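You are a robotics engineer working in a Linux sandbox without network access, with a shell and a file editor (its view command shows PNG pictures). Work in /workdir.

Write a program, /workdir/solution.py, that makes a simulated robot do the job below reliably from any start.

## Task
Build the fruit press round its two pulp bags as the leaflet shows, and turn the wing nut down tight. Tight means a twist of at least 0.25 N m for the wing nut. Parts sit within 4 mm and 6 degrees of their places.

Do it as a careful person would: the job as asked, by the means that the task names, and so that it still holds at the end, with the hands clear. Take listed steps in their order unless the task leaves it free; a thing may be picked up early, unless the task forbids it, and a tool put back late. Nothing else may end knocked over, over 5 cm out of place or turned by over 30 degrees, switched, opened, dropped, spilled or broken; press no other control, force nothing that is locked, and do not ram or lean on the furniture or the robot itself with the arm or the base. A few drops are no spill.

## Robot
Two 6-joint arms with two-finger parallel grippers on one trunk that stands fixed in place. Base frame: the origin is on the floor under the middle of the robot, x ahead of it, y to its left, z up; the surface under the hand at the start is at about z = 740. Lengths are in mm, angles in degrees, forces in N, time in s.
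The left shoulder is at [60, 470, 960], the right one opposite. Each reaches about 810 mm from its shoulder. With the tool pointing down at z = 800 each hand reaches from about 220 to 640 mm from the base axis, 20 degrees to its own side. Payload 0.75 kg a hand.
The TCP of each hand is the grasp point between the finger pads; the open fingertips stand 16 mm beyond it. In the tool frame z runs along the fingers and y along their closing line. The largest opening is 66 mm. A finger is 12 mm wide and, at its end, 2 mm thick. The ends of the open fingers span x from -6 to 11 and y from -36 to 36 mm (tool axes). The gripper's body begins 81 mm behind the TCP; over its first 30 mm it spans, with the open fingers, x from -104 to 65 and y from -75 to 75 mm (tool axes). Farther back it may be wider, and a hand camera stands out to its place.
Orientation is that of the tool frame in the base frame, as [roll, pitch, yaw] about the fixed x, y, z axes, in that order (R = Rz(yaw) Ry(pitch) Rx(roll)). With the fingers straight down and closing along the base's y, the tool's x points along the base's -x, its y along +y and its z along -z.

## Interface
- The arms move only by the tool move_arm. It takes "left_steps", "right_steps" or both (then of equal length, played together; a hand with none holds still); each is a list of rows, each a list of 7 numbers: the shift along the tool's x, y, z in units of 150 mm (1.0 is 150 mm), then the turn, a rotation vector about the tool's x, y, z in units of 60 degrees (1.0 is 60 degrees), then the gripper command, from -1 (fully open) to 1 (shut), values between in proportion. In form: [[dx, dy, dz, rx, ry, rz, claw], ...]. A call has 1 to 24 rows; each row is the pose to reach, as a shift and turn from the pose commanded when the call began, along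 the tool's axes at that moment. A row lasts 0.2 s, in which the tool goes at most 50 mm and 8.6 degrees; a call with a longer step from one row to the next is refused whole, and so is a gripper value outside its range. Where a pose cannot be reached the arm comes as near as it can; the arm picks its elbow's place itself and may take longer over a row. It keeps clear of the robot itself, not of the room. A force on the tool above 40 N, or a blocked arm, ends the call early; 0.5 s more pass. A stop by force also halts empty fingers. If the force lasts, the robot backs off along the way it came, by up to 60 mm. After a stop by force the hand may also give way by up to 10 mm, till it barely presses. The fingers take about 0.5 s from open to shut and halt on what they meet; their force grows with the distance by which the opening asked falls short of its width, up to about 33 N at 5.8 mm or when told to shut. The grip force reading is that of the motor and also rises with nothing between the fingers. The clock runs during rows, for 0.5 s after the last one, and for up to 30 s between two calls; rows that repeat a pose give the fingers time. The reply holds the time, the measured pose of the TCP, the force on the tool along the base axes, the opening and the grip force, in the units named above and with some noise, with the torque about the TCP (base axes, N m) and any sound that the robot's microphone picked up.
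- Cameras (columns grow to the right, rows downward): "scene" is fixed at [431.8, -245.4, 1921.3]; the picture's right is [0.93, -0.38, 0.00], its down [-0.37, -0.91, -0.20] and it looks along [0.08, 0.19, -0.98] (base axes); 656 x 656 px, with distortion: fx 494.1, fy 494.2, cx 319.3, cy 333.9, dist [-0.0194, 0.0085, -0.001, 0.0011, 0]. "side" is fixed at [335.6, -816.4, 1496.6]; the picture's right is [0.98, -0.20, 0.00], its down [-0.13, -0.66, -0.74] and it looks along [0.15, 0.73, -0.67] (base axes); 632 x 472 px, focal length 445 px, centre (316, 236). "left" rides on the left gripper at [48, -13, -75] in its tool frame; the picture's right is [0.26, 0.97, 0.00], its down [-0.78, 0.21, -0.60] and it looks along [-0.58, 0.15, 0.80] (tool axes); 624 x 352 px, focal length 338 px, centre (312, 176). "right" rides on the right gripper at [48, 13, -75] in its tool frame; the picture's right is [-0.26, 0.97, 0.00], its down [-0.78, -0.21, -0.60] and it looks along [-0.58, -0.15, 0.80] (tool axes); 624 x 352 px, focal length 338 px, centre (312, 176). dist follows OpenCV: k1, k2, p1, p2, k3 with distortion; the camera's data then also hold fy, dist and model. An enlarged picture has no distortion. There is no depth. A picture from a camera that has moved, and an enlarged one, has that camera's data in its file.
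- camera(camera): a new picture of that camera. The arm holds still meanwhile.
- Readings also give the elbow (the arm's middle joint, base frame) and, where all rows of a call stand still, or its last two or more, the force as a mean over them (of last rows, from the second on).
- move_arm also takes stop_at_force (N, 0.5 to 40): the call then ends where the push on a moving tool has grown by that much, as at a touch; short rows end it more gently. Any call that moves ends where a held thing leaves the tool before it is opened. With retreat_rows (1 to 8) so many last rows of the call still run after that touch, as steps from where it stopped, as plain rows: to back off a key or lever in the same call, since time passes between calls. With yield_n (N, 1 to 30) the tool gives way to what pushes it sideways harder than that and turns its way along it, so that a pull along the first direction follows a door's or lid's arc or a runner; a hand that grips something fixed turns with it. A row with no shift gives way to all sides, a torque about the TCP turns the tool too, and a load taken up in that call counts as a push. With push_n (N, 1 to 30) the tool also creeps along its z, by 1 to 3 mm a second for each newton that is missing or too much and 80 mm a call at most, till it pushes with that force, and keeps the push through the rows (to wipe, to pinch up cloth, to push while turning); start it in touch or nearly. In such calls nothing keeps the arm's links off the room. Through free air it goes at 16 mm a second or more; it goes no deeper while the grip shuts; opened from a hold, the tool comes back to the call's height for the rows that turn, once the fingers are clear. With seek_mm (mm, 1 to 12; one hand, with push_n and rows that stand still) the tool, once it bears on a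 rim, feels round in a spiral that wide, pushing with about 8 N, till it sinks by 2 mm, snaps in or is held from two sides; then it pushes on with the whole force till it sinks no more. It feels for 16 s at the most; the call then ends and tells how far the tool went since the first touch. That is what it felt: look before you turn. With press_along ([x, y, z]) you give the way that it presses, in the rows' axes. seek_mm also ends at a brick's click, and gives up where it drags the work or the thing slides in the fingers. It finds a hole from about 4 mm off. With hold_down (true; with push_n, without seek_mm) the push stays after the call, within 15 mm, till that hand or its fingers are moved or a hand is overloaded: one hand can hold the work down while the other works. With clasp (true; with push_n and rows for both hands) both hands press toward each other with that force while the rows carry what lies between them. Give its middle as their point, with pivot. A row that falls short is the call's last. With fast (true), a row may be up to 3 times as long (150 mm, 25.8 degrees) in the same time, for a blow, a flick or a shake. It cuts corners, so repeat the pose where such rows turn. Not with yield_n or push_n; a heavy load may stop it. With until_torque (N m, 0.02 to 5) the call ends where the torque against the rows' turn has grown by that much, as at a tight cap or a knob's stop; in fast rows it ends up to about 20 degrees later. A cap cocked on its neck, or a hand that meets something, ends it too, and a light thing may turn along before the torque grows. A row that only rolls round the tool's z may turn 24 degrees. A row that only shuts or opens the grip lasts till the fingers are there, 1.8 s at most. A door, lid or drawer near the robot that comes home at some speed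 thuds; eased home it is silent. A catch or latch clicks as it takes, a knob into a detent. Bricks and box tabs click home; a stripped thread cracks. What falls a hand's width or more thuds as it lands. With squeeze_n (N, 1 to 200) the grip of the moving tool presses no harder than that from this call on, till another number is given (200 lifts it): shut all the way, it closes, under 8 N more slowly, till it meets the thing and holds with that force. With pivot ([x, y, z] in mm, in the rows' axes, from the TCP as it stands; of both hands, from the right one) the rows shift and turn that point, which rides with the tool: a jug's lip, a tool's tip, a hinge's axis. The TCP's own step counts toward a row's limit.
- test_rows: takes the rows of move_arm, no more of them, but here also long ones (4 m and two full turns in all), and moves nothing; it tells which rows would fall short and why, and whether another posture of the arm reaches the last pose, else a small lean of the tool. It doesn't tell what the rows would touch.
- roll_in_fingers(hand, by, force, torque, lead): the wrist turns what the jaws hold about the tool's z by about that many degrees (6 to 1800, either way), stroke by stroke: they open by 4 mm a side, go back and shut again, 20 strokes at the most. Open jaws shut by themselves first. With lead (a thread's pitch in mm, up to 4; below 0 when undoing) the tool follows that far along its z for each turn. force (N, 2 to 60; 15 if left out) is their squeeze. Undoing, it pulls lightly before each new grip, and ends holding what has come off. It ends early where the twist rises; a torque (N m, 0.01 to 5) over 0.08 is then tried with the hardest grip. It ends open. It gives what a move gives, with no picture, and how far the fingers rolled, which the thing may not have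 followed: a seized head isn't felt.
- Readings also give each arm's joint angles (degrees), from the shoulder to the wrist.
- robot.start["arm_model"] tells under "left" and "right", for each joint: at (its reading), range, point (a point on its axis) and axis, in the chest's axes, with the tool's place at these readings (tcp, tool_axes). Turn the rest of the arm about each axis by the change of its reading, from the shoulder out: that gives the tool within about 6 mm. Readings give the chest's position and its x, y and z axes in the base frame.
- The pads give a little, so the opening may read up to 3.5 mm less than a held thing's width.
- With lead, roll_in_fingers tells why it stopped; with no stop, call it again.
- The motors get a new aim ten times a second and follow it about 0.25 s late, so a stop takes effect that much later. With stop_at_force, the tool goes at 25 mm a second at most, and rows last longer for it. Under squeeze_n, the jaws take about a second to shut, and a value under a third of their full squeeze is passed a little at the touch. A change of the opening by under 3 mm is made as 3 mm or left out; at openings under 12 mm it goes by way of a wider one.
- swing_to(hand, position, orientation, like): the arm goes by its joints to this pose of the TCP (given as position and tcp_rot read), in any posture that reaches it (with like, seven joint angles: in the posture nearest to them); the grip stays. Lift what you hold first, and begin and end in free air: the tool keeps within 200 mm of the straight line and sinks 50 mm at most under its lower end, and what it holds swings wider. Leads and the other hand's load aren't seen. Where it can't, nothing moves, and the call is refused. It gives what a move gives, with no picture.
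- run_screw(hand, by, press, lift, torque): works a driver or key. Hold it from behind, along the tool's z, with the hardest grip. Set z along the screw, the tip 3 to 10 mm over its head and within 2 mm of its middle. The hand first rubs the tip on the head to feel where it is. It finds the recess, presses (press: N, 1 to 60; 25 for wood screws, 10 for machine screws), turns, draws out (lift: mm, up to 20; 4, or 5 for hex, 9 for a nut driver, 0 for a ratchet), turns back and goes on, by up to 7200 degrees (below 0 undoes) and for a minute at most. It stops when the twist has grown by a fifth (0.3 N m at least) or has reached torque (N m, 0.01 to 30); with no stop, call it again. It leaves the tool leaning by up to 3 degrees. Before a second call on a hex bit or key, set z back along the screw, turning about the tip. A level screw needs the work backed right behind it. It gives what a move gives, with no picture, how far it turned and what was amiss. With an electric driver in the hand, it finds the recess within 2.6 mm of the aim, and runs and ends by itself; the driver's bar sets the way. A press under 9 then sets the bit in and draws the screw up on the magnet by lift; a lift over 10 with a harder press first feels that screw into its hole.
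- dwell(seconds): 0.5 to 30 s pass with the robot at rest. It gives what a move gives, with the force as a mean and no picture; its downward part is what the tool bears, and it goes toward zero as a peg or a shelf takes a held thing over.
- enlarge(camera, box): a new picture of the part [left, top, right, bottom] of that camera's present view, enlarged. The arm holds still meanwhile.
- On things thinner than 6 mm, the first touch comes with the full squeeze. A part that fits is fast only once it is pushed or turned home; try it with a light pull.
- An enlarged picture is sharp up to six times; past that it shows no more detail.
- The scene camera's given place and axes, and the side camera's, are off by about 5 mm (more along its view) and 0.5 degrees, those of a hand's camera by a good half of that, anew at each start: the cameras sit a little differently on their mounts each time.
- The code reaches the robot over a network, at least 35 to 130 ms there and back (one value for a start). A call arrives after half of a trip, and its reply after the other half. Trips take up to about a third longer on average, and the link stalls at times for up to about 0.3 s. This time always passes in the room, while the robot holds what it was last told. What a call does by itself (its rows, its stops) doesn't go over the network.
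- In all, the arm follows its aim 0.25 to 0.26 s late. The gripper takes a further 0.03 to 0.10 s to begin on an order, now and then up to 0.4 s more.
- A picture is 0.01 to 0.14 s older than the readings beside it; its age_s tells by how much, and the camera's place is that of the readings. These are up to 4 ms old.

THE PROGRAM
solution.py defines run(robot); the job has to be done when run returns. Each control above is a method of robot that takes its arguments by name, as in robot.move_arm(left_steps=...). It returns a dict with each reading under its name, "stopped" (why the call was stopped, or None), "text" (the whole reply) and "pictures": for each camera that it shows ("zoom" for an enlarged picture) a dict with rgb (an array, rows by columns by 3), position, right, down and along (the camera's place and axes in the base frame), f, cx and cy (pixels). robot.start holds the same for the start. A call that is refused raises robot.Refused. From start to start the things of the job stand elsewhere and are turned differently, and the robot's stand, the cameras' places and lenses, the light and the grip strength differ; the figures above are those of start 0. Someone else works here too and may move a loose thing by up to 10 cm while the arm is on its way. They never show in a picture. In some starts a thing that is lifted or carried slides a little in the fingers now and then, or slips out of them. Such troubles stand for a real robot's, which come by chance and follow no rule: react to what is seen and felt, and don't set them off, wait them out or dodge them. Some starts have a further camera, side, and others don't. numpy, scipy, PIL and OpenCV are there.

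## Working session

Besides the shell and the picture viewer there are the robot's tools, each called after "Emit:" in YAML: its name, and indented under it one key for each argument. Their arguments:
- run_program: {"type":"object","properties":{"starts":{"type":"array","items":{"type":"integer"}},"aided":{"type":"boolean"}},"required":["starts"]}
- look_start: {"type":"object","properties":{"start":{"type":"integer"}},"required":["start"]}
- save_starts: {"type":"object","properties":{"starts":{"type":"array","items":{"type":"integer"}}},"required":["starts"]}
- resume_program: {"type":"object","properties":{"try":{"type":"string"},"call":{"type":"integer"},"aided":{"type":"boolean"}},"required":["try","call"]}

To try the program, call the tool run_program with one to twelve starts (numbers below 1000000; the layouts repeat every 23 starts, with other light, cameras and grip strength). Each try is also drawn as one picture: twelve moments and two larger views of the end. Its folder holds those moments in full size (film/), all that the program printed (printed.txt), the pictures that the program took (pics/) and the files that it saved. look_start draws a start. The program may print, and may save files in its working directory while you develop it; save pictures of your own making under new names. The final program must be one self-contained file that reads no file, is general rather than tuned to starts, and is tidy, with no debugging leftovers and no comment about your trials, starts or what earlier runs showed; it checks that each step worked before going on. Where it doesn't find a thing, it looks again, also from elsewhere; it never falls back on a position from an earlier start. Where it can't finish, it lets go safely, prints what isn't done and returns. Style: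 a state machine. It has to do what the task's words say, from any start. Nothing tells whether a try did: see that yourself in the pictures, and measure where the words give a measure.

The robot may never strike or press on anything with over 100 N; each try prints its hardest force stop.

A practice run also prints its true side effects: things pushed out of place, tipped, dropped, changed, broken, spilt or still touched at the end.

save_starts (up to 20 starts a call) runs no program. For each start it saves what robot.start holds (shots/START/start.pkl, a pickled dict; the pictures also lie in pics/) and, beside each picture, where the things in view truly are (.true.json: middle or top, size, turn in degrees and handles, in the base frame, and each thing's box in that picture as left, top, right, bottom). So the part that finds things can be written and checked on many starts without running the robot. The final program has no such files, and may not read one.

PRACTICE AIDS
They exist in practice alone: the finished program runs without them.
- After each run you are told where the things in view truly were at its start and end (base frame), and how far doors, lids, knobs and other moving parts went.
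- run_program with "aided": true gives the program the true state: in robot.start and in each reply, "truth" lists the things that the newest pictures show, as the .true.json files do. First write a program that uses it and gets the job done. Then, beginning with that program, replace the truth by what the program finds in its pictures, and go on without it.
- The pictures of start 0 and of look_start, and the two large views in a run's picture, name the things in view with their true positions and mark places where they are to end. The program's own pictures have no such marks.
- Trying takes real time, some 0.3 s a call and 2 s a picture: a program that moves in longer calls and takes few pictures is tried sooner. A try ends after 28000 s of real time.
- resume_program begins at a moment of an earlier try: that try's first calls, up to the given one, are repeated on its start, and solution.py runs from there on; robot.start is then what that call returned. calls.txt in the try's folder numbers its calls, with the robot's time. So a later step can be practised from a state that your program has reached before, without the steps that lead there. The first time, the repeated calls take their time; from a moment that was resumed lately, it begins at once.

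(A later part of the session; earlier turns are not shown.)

```bash
cd /workdir && cat src/80_machine.py && cat tmp/t1.py
```

```text
# ---------------------------------------------------------------- the state machine

class State(enum.Enum):
    (START, SURVEY, CHOOSE, NUDGE, PICK, EXAMINE, CARRY, HAND_OVER, PUT, LAY_DOWN, CHECK, ADJUST, CRANK, TIGHTEN,
     RECOVER, FINISH, END) = range(17)


class Builder:
    """Works through the leaflet. Each state is a method that returns the next state."""
    # How many setbacks it takes for one part, and in all, before it gives up.
    PATIENCE, ENDURANCE = 15, 60

    def __init__(self, robot):
        self.cell, self.jobs, self.tight = Cell(robot), list(LEAFLET), False
        self.plan = self.values = self.placed = self.spot = self.troubled = None
        self.surveys = self.passes = self.adjustments = self.twists = 0
        self.mishaps = self.misses = self.setbacks = self.all_setbacks = 0
        self.failures, self.flaws = [], []

    @property
    def job(self):
        return self.jobs[0].at(self.cell.press)

    @property
    def holder(self):
        return next((arm for arm in self.cell.arms if arm.load), None)

    def run(self, state=State.START):
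        while state is not State.END:
            try:
                state = getattr(self, state.name.lower())()
            except (Trouble, self.cell.robot.Refused, ArithmeticError, LookupError, ValueError, cv2.error) as trouble:
                print(f"{state.name}: {trouble}")
                self.troubled, state = state, self.set_back(State.RECOVER)

    def set_back(self, state):
        """Counts a setback; gives the state, or FINISH if there have been too many."""
        self.setbacks, self.all_setbacks = self.setbacks + 1, self.all_setbacks + 1
        return state if self.setbacks < self.PATIENCE and self.all_setbacks < self.ENDURANCE else State.FINISH

    def start(self):
        self.cell.find_press()
        return State.SURVEY

    def survey(self):
        """Looks round the spot where something went otherwise than planned, or else all over the bench."""
        spot, self.spot = self.spot, None
        self.surveys += 1
        self.cell.survey(30 * heading(137 * self.surveys) * (self.surveys > 1), spot)
        return State.CHOOSE

    def rate_grasps(self):
        self.values = {arm: self.job.values(arm, self.cell.obstacles()) for arm in self.cell.arms}

    def choose(self):
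        """Plans to take a part for the next place, or to move one so that it can be taken.
        One that lies on the press goes first; if it is stuck in the place itself, it has to stay."""
        cell, job = self.cell, self.job
        parts = [part for part in cell.loose if part.kind is job.kind]
        if not parts:
            raise Trouble(f"no {job.kind.name} is in view")
        self.rate_grasps()
        on_press = [part for part in parts if np.hypot(*part.middle[:2]) < 100 and part.middle[2] > 800]
        for some in filter(None, (on_press, parts)):
            task = cell.arms, some, job, self.values, cell.obstacles, self.failures
            self.plan = (self.misses % 3 == 2 and plan_nudging(*task)) or plan_taking(*task) or plan_nudging(*task)
            if self.plan:
                return State.NUDGE if isinstance(self.plan, Nudge) else State.PICK
            for part in on_press:
                if np.linalg.norm(part.middle - job.middle) < 15:
                    cell.loose.remove(part)
                    self.flaws.append(f"set a {part.kind.name} right")
                    return self.build_in(part)
        raise Trouble(f"no {job.kind.name} can be taken")

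    def attempt(self, skill):
        """Carries out the plan for a loose part; if that fails, the part has to be found anew."""
        part, tool = self.plan.part, self.plan.tool
        self.spot = part.middle
        try:
            return skill(self.cell, self.plan)
        except Trouble:
            self.failures.append(tool)
            self.misses, part.quality = self.misses + 1, 0.0
            raise

    def nudge(self):
        tool = self.plan.tool
        self.attempt(nudge_part)
        self.failures.append(tool)
        self.misses, self.spot = 0, self.plan.part.middle
        return self.set_back(State.SURVEY)

    def pick(self):
        self.passes = self.mishaps = self.adjustments = 0
        return State.CARRY if self.attempt(pick) else State.EXAMINE

    def examine(self):
        examine(self.cell, self.holder)
        return State.CARRY

    def carry(self):
        """Plans to put the load in its place, else to pass it to the other hand, else to lay it down."""
        arm, other, obstacles = self.holder, self.cell.other(self.holder), self.cell.obstacles()
        self.placed = self.spot = None
        if self.mishaps >= 3:
            return State.LAY_DOWN
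        hold = arm, arm.load, arm.width
        putting, passing = plan_putting(*hold, self.job, obstacles), None
        poor = not self.passes and putting and putting.score < self.values[other].max() - PASSING - 2
        if poor or (not putting and self.passes < 4):
            passing = plan_passing(*hold, other, self.values[other], obstacles)
        if not putting and not passing and self.passes < 3 and arm.load.kind.weight < LIGHT:
            passing = plan_lending(*hold, other, self.values[arm], obstacles)
        self.plan = passing or putting
        return State.HAND_OVER if passing else State.PUT if putting else State.LAY_DOWN

    def hand_over(self):
        as_planned = hand_over(self.cell, self.holder, *self.plan)
        self.passes += 1
        return State.CARRY if as_planned else State.EXAMINE

    def put(self):
        self.placed = Part(self.job.kind, self.plan.goal)
        put(self.cell, self.holder, self.job, self.plan, self.placed)
        return State.CHECK

    def lay_down(self):
        self.spot = lay_down(self.cell, self.holder).middle
        return self.set_back(State.SURVEY)

    def check(self):
        """Measures the part that was just put; it may need shifting, or taking out again."""
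        cell, seen = self.cell, inspect(self.cell, self.placed)
        level, height = misfit(seen, self.placed.pose)
        if seen.quality > CLEAR_FIT and seen.kind in SHIFTABLE and WELL < level < 3 and height < 1 and self.adjustments < 3:
            self.plan = plan_adjusting(cell.arms, seen, self.placed.pose, cell.obstacles())
            if self.plan:
                return State.ADJUST
        self.placed = None
        if seen.quality < CLEAR_FIT:
            raise Trouble(f"the {seen.kind.name} is not in its place")
        if max(level, height) < 1:
            return self.build_in(seen)
        print(f"CHECK: the {seen.kind.name} does not sit right")
        cell.loose.append(seen)
        return self.set_back(State.CHOOSE)

    def adjust(self):
        self.adjustments += 1
        self.cell.loose.append(self.plan.part)
        try:
            adjust(self.cell, self.plan, self.placed.pose)
        finally:
            self.cell.loose.remove(self.plan.part)
        return State.CHECK

    def build_in(self, part):
        self.cell.built.append(part)
        self.jobs.pop(0)
        self.setbacks = self.misses = 0
        return State.CHOOSE if self.jobs else State.CRANK

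    def crank(self):
        if thread_left(self.cell) > STROKE:
            crank_nut(self.cell)
        return State.TIGHTEN

    def tighten(self):
        """The nut is tight when, at the end of its thread, it stands still against a full twist."""
        turned, went, resisted = twist_nut(self.cell)
        self.twists += 1
        if went > 8 and self.twists < 40:
            return State.CRANK
        self.tight = went <= 8 and (resisted or turned > went + 30) and thread_left(self.cell) < 1
        return State.FINISH if self.tight else self.set_back(State.CRANK)

    def recover(self):
        """Frees the hands, and finds out what they hold."""
        cell = self.cell
        self.mishaps += 1
        reply = cell.robot.dwell(seconds=0.5)
        for arm in cell.arms:
            arm.read(reply)
            if arm.opening < 4:
                arm.hold(None)
        for arm in sorted(cell.arms, key=lambda arm: arm.load is not None):
            other = cell.other(arm)
            near = other.solids() + bodies(filter(None, (other.load and other.held, not self.holder and self.placed)))
            if not arm.load and arm.claw == 1 and arm.opening > 4:
                arm.set_jaws(arm.opening + 2 * STAND_OFF)
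            if arm.room(arm.q, cell.obstacles() + GROUND + near) < 15:
                back_off(cell, arm, [Z] if arm.load else backward(arm.tool), near)
        if self.holder:
            return State.CARRY if self.troubled is State.EXAMINE else State.EXAMINE
        if not self.jobs:
            self.jobs, self.placed = LEAFLET[-1:], cell.built.pop()
        if self.setbacks % 4 == 3:
            self.spot = None
        return State.START if cell.scene is None else State.CHECK if self.placed else State.SURVEY

    def finish(self):
        """Lets go, clears the hands, and tells what is left to do."""
        steps = [functools.partial(lay_down, self.cell, self.holder)] * (self.holder is not None)
        for step in steps + [functools.partial(self.cell.park, arm) for arm in self.cell.arms]:
            try:
                step()
            except (Trouble, self.cell.robot.Refused) as trouble:
                print(f"FINISH: {trouble}")
        left = self.flaws + [f"fit the {job.kind.name}" for job in self.jobs] + ["tighten the wing nut"] * (not self.tight)
        print("Not done: " + ", ".join(left) if left else "The press is built and the wing nut is tight.")
        return State.END


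def run(robot):
    Builder(robot).run()
import sys; sys.path.insert(0,'/workdir/tmp')
from p4 import *
def go(l):
    out=''; arms,loose,stands=setup(l); built=[Part(BASE,np.eye(4))]+[Part(j.kind,j.goals[0]) for j in LEAFLET[:12]]
    loose=[p for p in loose if p.kind not in (STAVE,SLEEVE,HOOP)]
    sur=lambda but:stands+bodies(p for p in loose+built if p is not but); job=LEAFLET[12]; V={a:job.values(a,sur(None)) for a in arms}
    for p in [p for p in loose if fallen(p)]:
        out+=f'{l} {p.kind.name}{p.middle.round()} ax{p.pose[:3,2].round(1)} up{p.pose[2,0]:.1f}'; t=time.process_time()
        for i in range(5):
            tk=plan_taking(arms,[p],job,V,sur,[])
            if tk: out+=f' -> take {tk.score:.0f}'; break
            n=plan_nudging(arms,[p],job,V,sur,[])
            if not n: out+=' NONE'; break
            out+=f'\n   {"TIP" if n.opening else "slide"} {n.arm.hand[0]} tip{apply(n.tool,FINGERTIP[None])[0].round()} dir{n.tool[:3,2].round(1)} x{n.tool[2,0]:.1f} q{n.q.round()} stroke{n.shifts[-1].round()} to {n.outcome[:3,3].round()} ax{n.outcome[:3,2].round(1)} sc {n.score:.1f}'; p.pose=n.outcome
        out+=f' {time.process_time()-t:.0f}s\n'
    return out.replace('  ',' ').replace('. ',' ').replace('.]',']')
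if __name__=='__main__':
    from multiprocessing import Pool
    for o in Pool(2).imap(go,list(map(int,sys.argv[1:])) or range(23)): print(o,end='')
```

```bash
cd /workdir && cat src/50_planner.py
```

```text
# ---------------------------------------------------------------- planning moves

# How far each finger stands off a part before taking it from the bench or the other hand, and after letting it go.
STAND_OFF, RECEIVING, LET_GO = 5.0, 8.0, 2.5
# What it costs if the other hand, or the same one, has to take a part anew.
PASSING, RETAKING = 5.0, 11.0
LIFT = np.array([0, -1.0, 0, 0, 0, 0])


def comfort(q):
    """Zero for an easy posture, less near a straight elbow or wrist or a joint's end, -inf for none."""
    elbow, wrist = q[..., 2], np.abs(q[..., 4])
    spare = np.minimum(q - LOWEST, HIGHEST - q).min(-1)
    strain = np.maximum(45 - elbow, 0) / 7 + np.maximum(30 - wrist, 0) / 5 + np.maximum(15 - spare, 0) / 5
    return np.where((spare > 5) & (wrist > 12), -strain, -np.inf)


def postures(arm, tools):
    """The joint angles along short tool paths (path, stop) in both wrist postures, and each path's comfort."""
    q = arm.calibration.joints(tools)
    return q, np.where((np.abs(np.diff(q, axis=1)) > 50).any((1, 3)), -np.inf, comfort(q).min(1))


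def hand_room(tools, openings, obstacles, most=5.0):
    """How far a gripper is from the obstacles; its fingertips may brush the ground."""
    points = hand_points(tools, openings)
    ground = GROUND.gap(points, HAND_BALLS[:, 3], most).min(-1)
    return np.minimum(obstacles.gap(points, HAND_BALLS[:, 3], most).min(-1), 4 + 2 * ground)


def appraise(arm, tools, openings, obstacles):
    """A score for each short tool path (path, stop), with the joint angles at its first stop."""
    q, ease = postures(arm, tools)
    ease = ease - 0.002 * np.abs(np.nan_to_num(q[:, 0] - arm.q)).max(-1)
    openings, room = np.broadcast_to(openings, tools.shape[:2]), np.where(np.isfinite(ease).any(1), 5.0, 0.0)
    for stop in range(tools.shape[1]):
        live = room > 0
        room[live] = np.minimum(room[live], hand_room(tools[live, stop], openings[live, stop], obstacles))
    return np.where(room > 0, ease.max(1) + room, -np.inf), q[np.arange(len(q)), 0, ease.argmax(1)]


def ranked(scores, most):
    """The indices of the best finite scores."""
    order = np.argsort(-scores)[:most]
    return order[np.isfinite(scores[order])]


class Way:
    """A way out of a tight spot: two shifts from it, and the joint angles at the spot and after each shift."""

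    def __init__(self, shifts, q, score):
        self.shifts, self.q, self.score = shifts, q, score

    def outward(self, tool):
        return shift(self.shifts) @ tool


def way_out(arm, tool, q, opening, obstacles, liked, load=None, fit=lambda shifts: True):
    """The roomiest Way from a tool pose whose shifts are fit, in one of the liked directions if they are free;
    None if there is none."""
    posture, obstacles = int(q[4] < 0), obstacles + GROUND
    points, radii = hand_points(tool, opening), HAND_BALLS[:, 3]
    if load:
        points = np.vstack([points, apply(tool @ load.pose, load.kind.dots)])
        radii = np.append(radii, np.zeros(len(load.kind.dots)))
    sunk = np.minimum(obstacles.gap(points, radii, 0), 0)
    first_choice = [[35 * way, 70 * way] for way in unit(liked)]
    others = [[50 * way, 115 * way] for way in unit([*liked, *(AROUND[::2] + 3 * Z)])]
    others += [[35 * way, 70 * way] for way in unit([*(AROUND + 0.3 * Z), *(AROUND + 1.3 * Z)])]
    others += [[far * way + 2 * Z, (far + 10) * way + 56 * Z] for far in (28, 65) for way in AROUND]
    for shifts in (np.array(first_choice), np.array(others)):
        first, last = shifts[:, :1], shifts[:, 1:]
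        stops = np.hstack([first * [[0.15], [0.4], [0.7], [1]], first + (last - first) * [[0.3], [0.65], [1]]])
        angles, ease = postures(arm, shift(np.hstack([0 * first, stops])) @ tool)
        live = np.nonzero(np.isfinite(ease[:, posture]))[0]
        for stop in (1, 3):
            live = live[(obstacles.gap(points + stops[live, stop, None], radii, 0) - sunk).min(-1) > -1]
        gaps = (obstacles.gap(points + stops[live][:, :, None], radii, 25) - sunk).min(-1)
        wanted = 1 + 0.3 * np.linalg.norm(stops[live], axis=2)
        scores = 4 * (np.minimum(gaps / wanted, 1).mean(1) - 1) + 0.3 * ease[live, posture] - 0.2 * live / len(shifts)
        for i in ranked(np.where((gaps.min(1) > -1) & (gaps[:, -1] > 12), scores, -np.inf), 10):
            if fit(shifts[live[i]]):
                return Way(shifts[live[i]], angles[live[i], [0, 4, 7], posture], scores[i])
    return None


def passable(arm, corners, obstacles):
    """Whether the arm stays clear between postures; near the ends it may be as close as it is there."""
    q = np.vstack([np.linspace(a, b, int(np.abs(b - a).max() / 3) + 2) for a, b in zip(corners, corners[1:])])
    room = arm.room(q, obstacles)
    along = np.append(0, np.cumsum(np.abs(np.diff(q, axis=0)) @ [8, 8, 6, 2, 3, 1]))
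    needed = [end - 2 + 0.08 * np.maximum(far - 150, 0) for end, far in ((room[0], along), (room[-1], along[-1] - along))]
    return (room >= np.minimum(26, np.minimum(*needed))).all() and ((q > LOWEST) & (q < HIGHEST)).all()


def clearings(arm, q, obstacles):
    """Postures near q, with more room, that the arm reaches without coming closer to anything."""
    steps = np.random.default_rng(0).normal(size=(90, 6)) * [7, 6, 9, 9, 9, 9] + 9 * LIFT
    room = arm.room(q + steps[:, None] * np.linspace(0, 1, 6)[:, None], obstacles, 60)
    return q + steps[ranked(np.where(room.min(1) > np.minimum(room[:, 0] - 2, 26), room.mean(1), -np.inf), 4)]


def route(arm, goal, obstacles):
    """Postures through which the arm can swing to the readings goal; None if none are found."""
    start, middle, random = arm.q, (arm.q + goal) / 2, np.random.default_rng(0)

    def detours():
        yield []
        yield from ([q + up * LIFT] for up in (8, 16, 28) for q in (start, goal, middle))
        yield from ([start + a * LIFT, goal + b * LIFT] for a, b in ((8, 8), (16, 16), (6, 20), (20, 6), (28, 28)))
        ends = list(itertools.product(clearings(arm, start, obstacles), clearings(arm, goal, obstacles)))
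        yield from ends
        for scatter in (0, 1, 1, 1):
            yield from ([a, middle + 25 * LIFT + scatter * random.normal(size=6) * [18, 12, 18, 25, 25, 25], b] for a, b in ends)

    return next(([*vias, goal] for vias in detours()
                 if all(abs(q[4]) > 12 for q in vias) and passable(arm, [start, *vias, goal], obstacles)), None)


def viewpoint(arm, eyes, target, worth, obstacles, upright=0.0):
    """The readings for the best place of the arm's camera to look at a target. worth rates the eyes;
    upright is the merit of a picture in which tall things show between the fingers."""
    along = unit(target - eyes)
    right = unit(np.cross(along, Z + 0.01 * X))
    cameras = pose(np.stack([right, np.cross(along, right), along], -1), eyes)
    rolls = np.arange(0, 360, 20)
    q = arm.calibration.joints(cameras[:, None] @ turn(Z, rolls) @ inv(arm.calibration.mount))
    scores = comfort(q) - 0.01 * np.abs(np.nan_to_num(q - arm.q)).max(-1) - 2 * (q[..., 2] < 36)
    scores += upright * np.abs(heading(rolls)[:, :1])
    for eye, usable in enumerate(np.isfinite(scores).any((1, 2))):
        scores[eye] += worth(eyes[eye]) if usable else 0
    best = q.reshape(-1, 6)[ranked(scores.ravel(), 400)]
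    for some in np.array_split(best, 10):
        for q in some[arm.room(some, obstacles + GROUND) > 24]:
            return q
    return None


# ---------------------------------------------------------------- planning grasps

class Grasps:
    """The tool's poses in a part's frame that take hold of it: poses[twin, grasp], with widths and merits."""

    def __init__(self, kind):
        def frame(axis, middle):
            across = unit(np.cross(axis, np.roll(axis, 1)))
            return pose(np.column_stack([across, axis, np.cross(across, axis)]), middle)

        rows = [(frame(axis, middle) @ turn(Y, lean) @ turn(Z, flip) @ shift(-PAD - shallow * Z), width, merit - shallow / 2)
                for axis, middle, width, merit in kind.pinches
                for lean in range(0, 360, kind.lean) for flip in (0, 180) for shallow in (0, 3)]
        poses, widths, merits = map(np.array, zip(*rows))
        key = np.einsum("tgij,ij->tg", kind.twins[:, None] @ poses, np.sqrt(np.arange(2, 18)).reshape(4, 4)).min(0)
        keep = np.isin(np.arange(len(key)), np.unique(key.round(4), return_index=True)[1])
        keep &= kind.solids.gap(hand_points(poses, widths + 2 * STAND_OFF), HAND_BALLS[:, 3], 1).min(1) > 0
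        keep &= kind.solids.distance(hand_points(poses, widths), 1).min(1) > -1.5
        self.poses, self.widths, self.merits = kind.twins[:, None] @ poses[keep], widths[keep], merits[keep]

    @staticmethod
    @functools.cache
    def of(kind):
        return Grasps(kind)


class Job:
    """A place for a part: any of some goals. entry: how high above it the part is still free. drops: the
    heights above it at which the part may be let go, with their merits. play: how far off it may be aimed."""

    def __init__(self, kind, goals, entry, drops, play):
        self.kind, self.goals, self.entry, self.drops, self.play = kind, goals.reshape(-1, 4, 4), entry, drops, play

    def at(self, T):
        return Job(self.kind, T @ self.goals, self.entry, self.drops, self.play)

    @property
    def middle(self):
        return self.goals[0, :3, 3]

    @property
    def poised(self):
        return self.entry + 4

    def appraise(self, arm, tools, widths, drop, obstacles):
        """Scores and joint angles for the tool poses that hold the part at a goal, letting go at the height drop."""
        heights = [drop, self.poised, (drop + self.poised) / 2][:2 + (self.poised - drop > 40)]
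        openings = np.reshape(widths, (-1, 1)) + 2 * LET_GO * (np.arange(len(heights)) == 0)
        return appraise(arm, shift(np.outer(heights, Z)) @ tools[:, None], openings, obstacles)

    def values(self, arm, obstacles):
        """How good each of the kind's grasps is for this job."""
        grasps = Grasps.of(self.kind)
        tools = (self.goals[:, None, None] @ grasps.poses).reshape(-1, 4, 4)
        widths, values = np.resize(grasps.widths, len(tools)), np.full(len(tools), -np.inf)
        for drop, merit in self.drops:
            left = values < merit + 3
            values[left] = np.maximum(values[left], self.appraise(arm, tools[left], widths[left], drop, obstacles)[0] + merit)
        return values.reshape(-1, len(grasps.widths)).max(0) + grasps.merits


class Taking:
    """How an arm takes a part: the tool in the part's frame as it comes (approach) and once the jaws have
    squared the part (grasp), the opening before and the width after, and the way in. taker is the arm
    that is to take the part anew before it goes into the press, if any."""

    def __init__(self, arm, part, approach, grasp, opening, width, q, score, taker=None):
        self.arm, self.part, self.approach, self.grasp = arm, part, approach, grasp
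        self.opening, self.width, self.q, self.score, self.taker = opening, width, q, score, taker
        self.way = None

    @property
    def tool(self):
        return self.part.pose @ self.approach

    def find_way(self, obstacles):
        """Plans a way in on which the hand's camera has the part in view."""
        def in_view(shifts):
            return min(self.arm.sight(tool, self.opening, self.part, obstacles) for tool in shift(shifts) @ self.tool) >= 10

        self.way = way_out(self.arm, self.tool, self.q, self.opening, obstacles + self.part.solids, backward(self.tool),
                           fit=in_view)
        return self.way is not None


class Putting:
    """How an arm sets a part down: the goal, the height of letting go, and the ways in and out."""

    def __init__(self, goal, drop, way_in, way_back, score):
        self.goal, self.drop, self.way_in, self.way_back, self.score = goal, drop, way_in, way_back, score


def pointing(azimuths, pitch, flip):
    """Tool orientations that point inward from some azimuths, pitched down, with the closing line level."""
    return turn(Z, azimuths) @ turn(Y, -90 - pitch) @ turn(Z, flip)


def backward(tool):
    """The directions in which open fingers best come and go; the first keeps the work in the camera's view."""
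    return [0.35 * tool[:3, 0] - tool[:3, 2], -tool[:3, 2], Z]


def plan_putting(arm, load, width, job, obstacles):
    """The best Putting for a load as it is held; None if there is none."""
    goals, options = (job.goals[:, None] @ load.kind.twins).reshape(-1, 4, 4), []
    for drop, merit in job.drops:
        scores, q = job.appraise(arm, goals @ inv(load.pose), width, drop, obstacles)
        options += [(scores[i] + merit, goals[i], drop, q[i]) for i in ranked(scores, 3)]
    for score, goal, drop, q in sorted(options, key=lambda option: -option[0])[:5]:
        low, high = shift([drop * Z, job.poised * Z]) @ goal @ inv(load.pose)
        way_in = way_out(arm, high, q, width, obstacles, [Z], load)
        way_back = way_in and way_out(arm, low, q, width + 2 * LET_GO, obstacles + load.kind.solids.at(goal), backward(low))
        if way_back:
            return Putting(goal, drop, way_in, way_back, score + way_in.score)
    return None


def laying(arm, kind, rest, obstacles):
    """A Job that lays a part on any free spot of the mat, as in the pose rest."""
    spots = np.array(list(itertools.product(range(-170, 70, 45), SIDE[arm.hand] * np.arange(150, 400, 45), [0])))
    goals = (shift(spots)[:, None] @ turn(Z, np.arange(0, 360, 30)) @ rest).reshape(-1, 4, 4)
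    points = apply(goals, kind.outline)
    room = np.where(GROUND.distance(points * [1, 1, 0] + (MAT - 1) * Z, 1).max(1) < 0, obstacles.distance(points).min(1), 0)
    return Job(kind, goals[np.argsort(-room)[:max(12, min(120, (room > 25).sum()))]], 8, [(0, 0), (4, -2), (8, -6)], 3.0)


def plan_passing(giver, load, width, taker, values, obstacles):
    """Where a giver holds its load for the taker (readings), and the taker's Taking; None if there is no way."""
    grasps = Grasps.of(load.kind)
    twin, index = np.nonzero(np.broadcast_to(values > values.max() - 6, grasps.poses.shape[:2]))
    tools, openings = load.pose @ grasps.poses[twin, index], grasps.widths[index] + 2 * RECEIVING
    hand, room = finger_solids(width + 2 * STAND_OFF) + HAND_SOLID, np.full(len(tools), 8.0)
    for back, away in ((0, 0), (25, 0), (0, 25), (60, 0), (0, 60)):
        live = room > 2
        points = hand_points(shift(away * Z) @ tools[live] @ shift(-back * Z), openings[live])
        room[live] = np.minimum(room[live], hand.gap(points, HAND_BALLS[:, 3], 8).min(1))
    worth = np.where(room > 2, values[index] + 0.6 * room - 2 * tools[:, 2, 2], -np.inf)

    spots = apply(giver.calibration.base, np.array(list(itertools.product((330, 380), (-70, 0, 70), (920, 1000)))))
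    turns = (turn(Z, -SIDE[giver.hand] * np.arange(-20, 141, 20))[:, None, None]
             @ turn(Y, np.arange(60, 181, 20))[:, None] @ turn(Z, np.arange(0, 360, 30))).reshape(-1, 4, 4)
    holds = shift(np.resize(spots, (len(turns) + 1, 3))[np.random.default_rng(0).permutation(len(turns))]) @ turns
    holds = holds @ shift(-load.middle)
    q_giver, ease = postures(giver, holds[:, None] @ shift([0 * Z, -60 * Z]))
    ease = ease - 0.006 * np.abs(np.nan_to_num(q_giver[:, 0] - giver.q)).max(-1)
    good = ranked(ease.max(1), len(holds))
    good = good[(hand_room(holds[good], width, obstacles, 25) > 24)
                & (obstacles.distance(apply(holds[good] @ load.pose, load.kind.outline), 30).min(1) > 25)]
    holds, q_giver, ease = holds[good], q_giver[good, 0, ease[good].argmax(1)], ease[good].max(1)

    for i in ranked(worth, 40)[::4]:
        scores, q_taker = appraise(taker, holds[:, None] @ tools[i] @ shift([0 * Z, -60 * Z]), openings[i], obstacles.grown(15))
        scores = scores + ease - 0.002 * holds[:, 2, 3]
        for k in ranked(scores, 3):
            grasp = grasps.poses[twin[i], index[i]]
            taking = Taking(taker, Part(load.kind, holds[k] @ load.pose), grasp, grasp, openings[i],
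                            grasps.widths[index[i]], q_taker[k], values[index[i]])
            if taking.find_way(obstacles + giver.solids(q_giver[k], width)):
                return q_giver[k], taking
    return None


def plan_lending(giver, load, width, taker, values, obstacles):
    """A passing after which the giver can take the part back with a grasp of good value; None if there is none."""
    passing = plan_passing(giver, load, width, taker, Grasps.of(load.kind).merits, obstacles)
    lent = passing and Part(load.kind, inv(passing[1].grasp))
    return passing if passing and plan_passing(taker, lent, passing[1].width, giver, values, obstacles) else None


def plan_showing(arm, obstacles):
    """Two tool poses in free air in which the scene camera sees a load from the side, and the readings at the first."""
    spots = np.array(list(itertools.product((330, 380), SIDE[arm.hand] * np.array([20, 120]), (1040, 1090))))
    turns = turn(Z, -SIDE[arm.hand] * np.arange(0, 91, 30))[:, None, None] @ turn(Y, 100) @ turn(
        Z, np.array([(90, 40), (90, 140), (-90, -40), (-90, -140)]))
    paths = (arm.calibration.base @ shift(spots)[:, None, None, None] @ turns).reshape(-1, 2, 4, 4)
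    scores, q = appraise(arm, paths, arm.opening, obstacles)
    scores = scores + obstacles.distance(paths[:, 0, :3, 3], 130) / 10
    if not np.isfinite(scores.max()):
        raise Trouble(f"the {arm.hand} arm has no room to show what it holds")
    return paths[scores.argmax()], q[scores.argmax()]


def pinned(part, obstacles):
    """Whether something lies on a part or stands over it."""
    points = apply(part.pose, part.kind.dots)
    sunk = np.minimum(obstacles.distance(points, 0), 0)
    return (obstacles.distance(points + 9 * Z, 0) - sunk).min() < -2


def pick_options(arm, part, obstacles, yaw, lean, stand_off):
    """For each grasp of a part, the best way to come at it: score, tool pose, twin, opening and joint angles.

    The hand comes turned about the vertical by yaw, and leaning toward its shoulder by lean.
    """
    grasps, skew = Grasps.of(part.kind), np.hypot(yaw, lean)
    tools = part.pose @ grasps.poses
    if skew:
        outward = part.middle - arm.shoulder
        pinches = tools @ shift(PAD)
        pinches[..., :3, :3] = rot(lean * unit(np.cross(outward, Z))) @ rot(yaw * Z) @ pinches[..., :3, :3]
        tools, obstacles = pinches @ shift(-PAD), obstacles + part.solids
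    openings = np.minimum(grasps.widths + 2 * stand_off + 0.5 * skew, FULL_OPENING)
    scores, q = appraise(arm, tools.reshape(-1, 1, 4, 4) @ shift([0 * Z, -25 * Z]),
                         np.tile(openings, len(tools))[:, None], obstacles)
    scores = scores.reshape(tools.shape[:2])
    best = scores.argmax(0), np.arange(len(openings))
    return (scores[best] - 0.12 * abs(yaw) - 0.2 * abs(lean), tools[best], grasps.poses[best],
            openings, q.reshape(tools.shape[:2] + (6,))[best])


SQUARE = [(0, 0, STAND_OFF)]
ASKEW = [(0, 0, 3)] + [(yaw, lean, 3) for yaw in (0, -13, 13, -26, 26) for lean in (0, 12, 24, -12, -24) if yaw or lean]


def likeness(tools, others):
    """How many of the other tool poses are much like each of the tools."""
    return sum((np.linalg.norm(tools[..., :3, 3] - T[:3, 3], axis=-1) < 20) & (np.abs(tools[..., :3, 1] @ T[:3, 1]) > 0.9)
               & (tools[..., :3, 2] @ T[:3, 2] > 0.95) for T in others)


def plan_picking(arms, parts, job, values, surroundings, failures, styles):
    """The best Taking of one of the parts that lets the job be done, if need be by way of the other hand
    or by taking the part anew with the same one.

    values[arm] rates the grasps for the job; surroundings(part) gives the obstacles without that part;
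    failures are tool poses that did not work. Parts beside the press go first, while they can be got at.
    """
    grasps, options, best = Grasps.of(job.kind), [], max(value.max() for value in values.values())
    for part, (arm, other), style in itertools.product(parts, (arms, arms[::-1]), styles):
        if np.linalg.norm(part.middle - arm.shoulder) > 830:
            continue
        obstacles = surroundings(part)
        scores, tools, squared, openings, q = pick_options(arm, part, obstacles, *style)
        beside = np.hypot(*part.middle[:2]) < 200 and part.middle[0] > -60
        scores = scores + 12 * min(part.quality, 0.62) - 10 * pinned(part, obstacles) - 7 * likeness(tools, failures) + 6 * beside
        for taker, total in ((None, scores + values[arm]),
                             (other, scores + grasps.merits + values[other].max() - PASSING),
                             (arm, scores + grasps.merits + best - RETAKING)):
            options += [Taking(arm, part, inv(part.pose) @ tools[i], squared[i], openings[i], grasps.widths[i], q[i],
                               total[i], taker) for i in ranked(total, 18)[::3]]
    for taking in sorted(options, key=lambda taking: -taking.score)[:40]:
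        arm, taker, obstacles = taking.arm, taking.taker, surroundings(taking.part)
        load = Part(job.kind, inv(taking.grasp))
        then = laying(arm, job.kind, job.kind.rests[0], obstacles) if taker is arm else job
        if (taking.find_way(obstacles)
                and way_out(arm, taking.tool, taking.q, taking.width, obstacles, [Z], Part(job.kind, inv(taking.approach)))
                and (plan_passing(arm, load, taking.width, taker, values[taker], obstacles) if taker not in (None, arm)
                     else plan_putting(arm, load, taking.width, then, obstacles))):
            return taking
    return None


def plan_taking(*task):
    """A square Taking if there is a good one, else the better of that and a skewed one."""
    square = plan_picking(*task, SQUARE)
    if square and square.score > 3:
        return square
    return max(filter(None, (square, plan_picking(*task, ASKEW))), key=lambda taking: taking.score, default=None)
```

```bash
cd /workdir && cat src/70_skills.py
```

```text
# ---------------------------------------------------------------- handling parts

# How far off a part may be at first and at worst: on the bench, in the other hand, in the jaws, in the press.
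ON_BENCH = (2.5, 2.5, 2, 2.5, 2.5, 3), (10, 10, 4, 6, 6, 12)
OFFERED = (2, 2, 2, 2.5, 2.5, 2.5), (6, 6, 6, 10, 10, 10)
IN_JAWS = (2.5, 1.5, 2.5, 3, 4, 3), (7, 3, 7, 9, 18, 9)
JUST_SEEN = (1.5, 1.5, 1.5, 1.5, 2, 1.5), (5, 3, 5, 5, 15, 5)
IN_PLACE = (2, 2, 2, 2, 2, 3), (7, 7, 14, 10, 10, 10)
# How far off a part may be that has slipped in the jaws, and a stave in its slot.
ASTRAY, LEANING = (8, 2, 8, 5, 7, 5), (1.5, 1.5, 0.5, 1.5, 1.5, 2)
# How far a bag drifts away from the hand as it drops into the press.
DRIFT = 1.2
# The parts that can be shifted once they lie in the press, and the misfit up to which a part sits well.
SHIFTABLE, WELL = (BAG, BOARD, BLOCK), 0.7


def check_hold(arm):
    """Makes sure that the load is still between the jaws."""
    if arm.opening < 4:
        kind = arm.load.kind
        arm.hold(None)
        raise Trouble(f"the {kind.name} has left the {arm.hand} hand")


def close_in(cell, taking, sigmas, cover):
    """From the outer end of its way in, an arm comes up to the part, measuring it as it goes.
    The farther the part seems to be from where it was, the more clearly it has to show."""
    arm, part, views = taking.arm, taking.part, []
    guess, obstacles = Part(part.kind, part.pose), cell.obstacles(part)
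    for offset in taking.way.shifts[::-1]:
        arm.glide(shift(offset) @ taking.tool)
        views.append(arm.picture(cover))
        views[-1].doubt = Calibration.SCATTER
        seen = cell.measure(guess, views, shift(guess.middle), *sigmas, obstacles)
        found = seen.quality > CLEAR_FIT + np.interp(np.linalg.norm(seen.middle - guess.middle), (10, 20), (0, 0.2))
        if found:
            part.pose = seen.pose
    if not found:
        raise Trouble(f"the {part.kind.name} is not where it was")
    if (obstacles + cover).gap(hand_points(taking.tool, taking.opening), HAND_BALLS[:, 3], 0).min() < -4:
        raise Trouble(f"the {part.kind.name} lies otherwise than it seemed")
    arm.settle(shift(taking.way.shifts[0]) @ taking.tool, PAD, 3.0, 3, 1.0)
    arm.glide(taking.tool, pace=10)


def take(cell, taking, sigmas, cover):
    """An arm closes in on the part and grips it."""
    arm, part = taking.arm, taking.part
    close_in(cell, taking, sigmas, cover)
    arm.settle(taking.tool, PAD, 1.5, 2)
    if np.linalg.norm(arm.miss(taking.tool, PAD)) > 7:
        raise Trouble(f"the {arm.hand} hand meets something on its way to the {part.kind.name}")
    grasp = inv(part.pose) @ arm.tool
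    arm.set_jaws(0)
    arm.width = taking.width
    if not -8 < arm.opening - arm.width < 9:
        raise Trouble(f"the {arm.hand} hand did not get hold of the {part.kind.name}")
    arm.hold(Part(part.kind, inv(grasp)))


def load_views(cell, arm):
    """Views of the load from the hand's own camera and from the scene camera."""
    check_hold(arm)
    other = cell.other(arm).solids()
    views = [arm.picture(other), cell.zoom(arm.held.middle, 120, (arm.solids() + other).grown(3))]
    views[0].doubt, views[1].doubt = np.zeros((6, 6)), 4 * views[1].doubt
    return views


def seat(arm, T):
    """Notes that the load is at the world pose T."""
    arm.load.pose, arm.width = inv(arm.tool) @ T, max(arm.width, arm.opening + 1)
    # A block's two sides differ by less than a picture shows; the opening tells which one the jaws hold.
    if arm.load.kind is BLOCK and (arm.opening > 22.1) != (abs(arm.load.pose[1, 2]) > 0.7):
        arm.load.pose = arm.load.pose @ turn(Y, 90)


def look_in_hand(cell, arm, grasp=None):
    """Finds how the load sits in the jaws, which may have squared it to a grasp.
    Tells whether it shows clearly, and much as it was when they shut."""
    views, before = load_views(cell, arm), arm.load.pose
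    expected = Part(arm.load.kind, arm.tool @ (before if grasp is None else inv(grasp)))
    seen = cell.measure(expected, views, arm.tool @ shift(PAD), *IN_JAWS, Solids())
    seat(arm, seen.pose if seen.quality > CLEAR_FIT else expected.pose)
    return seen.quality > CLEAR_FIT and gone(arm.tool @ before, seen.pose) < 12


def examine(cell, arm):
    """Holds the load out in two postures, and finds it however it has swivelled or slid in the jaws."""
    cell.park(cell.other(arm))
    tools, q = plan_showing(arm, cell.obstacles())
    cell.travel(arm, q)
    views = []
    for tool in tools:
        before = arm.tool
        arm.glide(tool, spin=7)
        for view in views:
            view.move(arm.tool @ inv(before))
        views += load_views(cell, arm)
    kind, pad = arm.load.kind, arm.tool @ shift(PAD)
    fits = {angle: Fit(kind.edges, pad @ turn(Y, angle) @ inv(pad) @ arm.held.pose, views, pad, spread(ASTRAY),
                       body=kind.core).solve((6, 4, 3, 2), count=480, keep=2) for angle in range(-180, 180, 15)}
    worth = {fit: fit.merit - 0.2 * fit.count - abs(angle) / 25 for angle, fit in fits.items()
             if HAND_SOLID.distance(apply(inv(arm.tool) @ fit.pose, kind.dots), 0).min() > -3}
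    best = max(worth, key=worth.get, default=None)
    if not best or best.quality < CLEAR_FIT * kind.contrast:
        raise Trouble(f"the {kind.name} does not show clearly in the hand")
    seat(arm, best.pose)


def back_off(cell, arm, liked, extra=Solids()):
    """Moves an arm, with its load, out of a tight spot."""
    way = way_out(arm, arm.tool, arm.q, arm.opening, cell.obstacles() + extra, liked, arm.load)
    try:
        arm.glide(*(way.outward(arm.tool) if way else [shift(50 * unit(liked[0])) @ arm.tool]))
    except OutOfReach:
        arm.swing(arm.q + 7 * LIFT)


def pick(cell, taking):
    """Picks a part up; tells whether it sits in the jaws as planned."""
    arm = taking.arm
    arm.set_jaws(taking.opening)
    cell.travel(arm, taking.way.q[-1], taking.way.q)
    take(cell, taking, ON_BENCH, cell.other(arm).solids())
    cell.loose.remove(taking.part)
    back_off(cell, arm, [Z])
    return look_in_hand(cell, arm, taking.grasp)


def hover(cell, nudge, sigmas):
    """Brings the fingertips to just off the part."""
    arm = nudge.arm
    arm.set_jaws(nudge.opening)
    cell.travel(arm, nudge.way.q[-1], nudge.way.q)
    close_in(cell, nudge, sigmas, cell.other(arm).solids())
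    arm.settle(nudge.tool, FINGERTIP, 1.5, 2)


def nudge_part(cell, nudge):
    """Slides a part along the bench, or stands it up."""
    arm, part = nudge.arm, nudge.part
    change = nudge.outcome @ inv(part.pose)
    hover(cell, nudge, ON_BENCH)
    arm.glide(*shift(nudge.shifts) @ nudge.tool, pace=6, forces=nudge.forces)
    part.pose = change @ part.pose
    back_off(cell, arm, backward(arm.tool))


def adjust(cell, nudge, goal):
    """Drags a part in the press to its goal, aiming farther and farther till the fingertips have got there."""
    arm, part = nudge.arm, nudge.part
    hover(cell, nudge, IN_PLACE)
    arm.glide(shift(nudge.shifts[0]) @ nudge.tool, pace=6, forces=nudge.forces[0])
    tip = apply(arm.tool, FINGERTIP[None])
    aim = there = shift((apply(goal @ inv(part.pose), tip) - tip)[0] * [1, 1, 0]) @ arm.tool
    for _ in range(12):
        arm.glide(aim, forces=nudge.forces[0])
        miss = arm.miss(there, FINGERTIP) * [1, 1, 0]
        if np.linalg.norm(miss) < 0.8:
            break
        aim = shift(-miss) @ aim
    arm.glide(arm.tool, forces=nudge.forces[0])
    arm.glide(arm.tool, shift(HOVER * Z) @ arm.tool, forces=0 * Z)
    back_off(cell, arm, backward(arm.tool))


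def hand_over(cell, giver, q, taking):
    """The giver holds its load out at the readings q, and the other arm takes it; tells whether it sits as planned."""
    taker = taking.arm
    if giver.room(q, taker.solids()) < 25:
        cell.park(taker)
    cell.travel(giver, q)
    giver.glide(giver.calibration.tool(q))
    if not look_in_hand(cell, giver):
        raise Trouble(f"the {giver.load.kind.name} has moved in the hand")
    taking.part.pose = giver.held.pose
    taker.set_jaws(taking.opening)
    if not cell.go(taker, taking.way.q[-1]):
        raise Trouble(f"the {taker.hand} arm finds no way to the other hand")
    try:
        take(cell, taking, OFFERED, giver.solids())
    finally:
        giver.load.pose = inv(giver.tool) @ taking.part.pose
    giver.hold(None)
    giver.set_jaws(giver.width + 2 * STAND_OFF)
    back_off(cell, giver, backward(giver.tool)[1:], taker.solids() + taker.held.solids)
    taker.glide(taker.tool)
    return look_in_hand(cell, taker, taking.grasp)


def measure_load(cell, arm, sigmas):
    """Finds the load next to the press, so that the arm's readings tell where it is; gives the views."""
    check_hold(arm)
    views = cell.press_views(arm.held.solids)
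    seen = cell.measure(arm.held, views, arm.tool @ shift(PAD), *sigmas, cell.cover)
    if seen.quality < CLEAR_FIT:
        raise Trouble(f"the {seen.kind.name} does not show clearly in the hand")
    arm.load.pose = inv(arm.tool) @ seen.pose
    return views


def standing_out(cell, views, cover):
    """The directions from the spindle to the staves, first to the one whose top stands out farthest."""
    def reach(stave):
        others = cover + bodies(part for part in cell.built if part is not stave)
        fit = Fit(STAVE.edges, stave.pose, views, shift(stave.middle), spread(LEANING), others, STAVE.core)
        corners = apply(inv(cell.press) @ fit.solve((4, 3, 2), count=240).pose, STAVE.corners)
        return np.hypot(*corners[corners[:, 2] > stave.middle[2], :2].T).max()

    staves = sorted((part for part in cell.built if part.kind is STAVE), key=reach, reverse=True)
    return [unit((stave.middle - cell.press[:3, 3]) * [1, 1, 0]) for stave in staves]


def gather_staves(arm, tool, way, beyond):
    """Brings the hoop down tilted, outside of the stave in the direction way, draws that stave inward,
    and levels the hoop over the others. With the tool at tool, the hoop would be in its place."""
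    middle = (tool @ arm.load.pose)[:3, 3]
    for tilt, offset, height in ((6, 4.5, 26), (6, 4.5, 16), (6, -beyond, 16), (0, -beyond, 10)):
        T = shift(middle + offset * way + height * Z) @ turn(np.cross(Z, way), tilt) @ shift(-middle) @ tool
        arm.glide(T, pace=5, spin=2, free=tilt > 0)
        if tilt:
            arm.settle(T, arm.load.middle, 1.3, 2, 0.6)


def let_go(arm, putting):
    arm.hold(None)
    arm.set_jaws(arm.width + 2 * LET_GO)
    arm.glide(*putting.way_back.outward(arm.tool))


def put(cell, arm, job, putting, placed):
    """Sets the load into its place, trying again where it catches, and lets it go; placed is the part there."""
    kind, other, place = job.kind, cell.other(arm), inv(cell.press) @ putting.goal
    foot = -np.ptp(apply(place, kind.corners)[:, 2]) / 2 * place[2, :3]

    def tool_at(height, offset=0.0):
        return shift(height * Z + offset) @ cell.press @ place @ inv(arm.load.pose)

    def load_point(point):
        return apply(arm.load.pose, point[None])[0]

    sweep = [*putting.way_in.q, *putting.way_back.q]
    poised = Part(kind, shift(job.poised * Z) @ putting.goal)
    cell.travel(arm, putting.way_in.q[-1], sweep)
    edges = poised.edges.points
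    cell.watch(other, edges[np.argsort(edges[:, 2])[:2 * len(edges) // 3]][::2],
               cell.cover + arm.solids(arm.joints(tool_at(job.poised), sweep[0])),
               Solids.union(arm.solids(q) for q in sweep) + poised.solids + arm.held.solids)
    arm.glide(tool_at(job.poised + 4, putting.way_in.shifts[1]))
    planned = arm.load.pose
    measure_load(cell, arm, IN_JAWS)
    if gone(planned, arm.load.pose) > 10:
        raise Trouble(f"the {kind.name} has moved in the hand")
    arm.glide(tool_at(job.poised + 4, putting.way_in.shifts[0]), tool_at(job.poised + 4))
    first = max(job.entry - 12, putting.drop)
    for attempt in range(6):
        views, dither = measure_load(cell, arm, JUST_SEEN), 0.4 * attempt * heading(137 * attempt)
        if kind is HOOP and attempt != 2:
            gather_staves(arm, tool_at(0), standing_out(cell, views, arm.held.solids)[attempt // 4], 0.5 * attempt)
        else:
            arm.glide(tool_at(job.poised, dither))
            arm.settle(tool_at(job.poised, dither), load_point(foot), job.play)
        heights = np.linspace(first, putting.drop, 1 + int(np.ceil((first - putting.drop) / 45)))
        if all(arm.lower(tool_at(height, dither), load_point(foot)) for height in heights):
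            measure_load(cell, arm, JUST_SEEN)
            miss = arm.miss(tool_at(putting.drop), load_point(foot))
            if miss[2] < 4 and np.hypot(*miss[:2]) < 4:
                if kind is BAG:
                    arm.settle(tool_at(putting.drop, -DRIFT * unit(arm.tool[:3, 2] * [1, 1, 0])), load_point(foot), 1.0, 2)
                placed.pose = cell.press @ place
                return let_go(arm, putting)
        arm.glide(tool_at(job.poised + 4), free=False)
    raise Trouble(f"the {kind.name} does not go into its place")


def lay_down(cell, arm):
    """Sets the load on a free spot of the mat: handily if it can, else as it hangs under the hand."""
    kind = arm.load.kind
    hanging = kind.resting(-arm.load.pose[2, :3])
    for rest in (kind.rests[0], hanging, *kind.rests[1:3], shift(15 * Z) @ hanging):
        job = laying(arm, kind, rest, cell.obstacles())
        putting = plan_putting(arm, arm.load, arm.width, job, cell.obstacles())
        if putting:
            break
    else:
        raise Trouble(f"the {kind.name} cannot be laid down as it is held")
    tool = putting.goal @ inv(arm.load.pose)
    cell.travel(arm, putting.way_in.q[-1], putting.way_in.q)
    poised = shift(job.poised * Z) @ tool
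    arm.glide(*putting.way_in.outward(poised)[::-1], poised)
    arm.glide(shift(putting.drop * Z) @ tool, pace=7, free=False)
    laid = Part(kind, shift(putting.goal[2, 3] * Z - arm.held.middle[2] * Z) @ arm.held.pose)
    cell.loose.append(laid)
    let_go(arm, putting)
    return laid


def misfit(seen, goal):
    """How far a part is off its goal, in units of what is allowed: along the level, and out of it.
    Heights show least well, and a ring may have any turn."""
    x, y, z, roll, pitch, yaw = twist(shift(-goal[:3, 3]) @ seen.pose @ pose(goal[:3, :3].T))
    yaw = 0 if seen.kind in (SLEEVE, HOOP, NUT) else abs(yaw)
    return max(np.hypot(x, y) / 4, yaw / 6), max((abs(z) - 0.7) / 4, np.hypot(roll, pitch) / 6)


def inspect(cell, part):
    """The part as it sits at or near its place in the press. While it does not seem to sit well,
    each arm in turn takes a closer look."""
    place = inv(cell.press) @ part.pose
    others = turn(Z, np.array([30, 60, 90, 120, 150])) if part.kind is NUT else np.zeros((0, 4, 4))
    for arm in (None, *sorted(cell.arms, key=lambda arm: -arm.tool[0, 3])):
        if arm:
            cell.park(cell.other(arm), part.solids)
            cell.watch(arm, part.edges.points[::2], cell.cover, Solids(), part.solids)
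        views = cell.press_views(part.solids)
        part.pose = cell.press @ place
        seen = cell.measure(part, views, shift(part.middle), *IN_PLACE, cell.cover, part.pose @ others)
        if seen.quality > CLEAR_FIT and max(misfit(seen, part.pose)) < (1 if arm else WELL):
            break
    return seen
```

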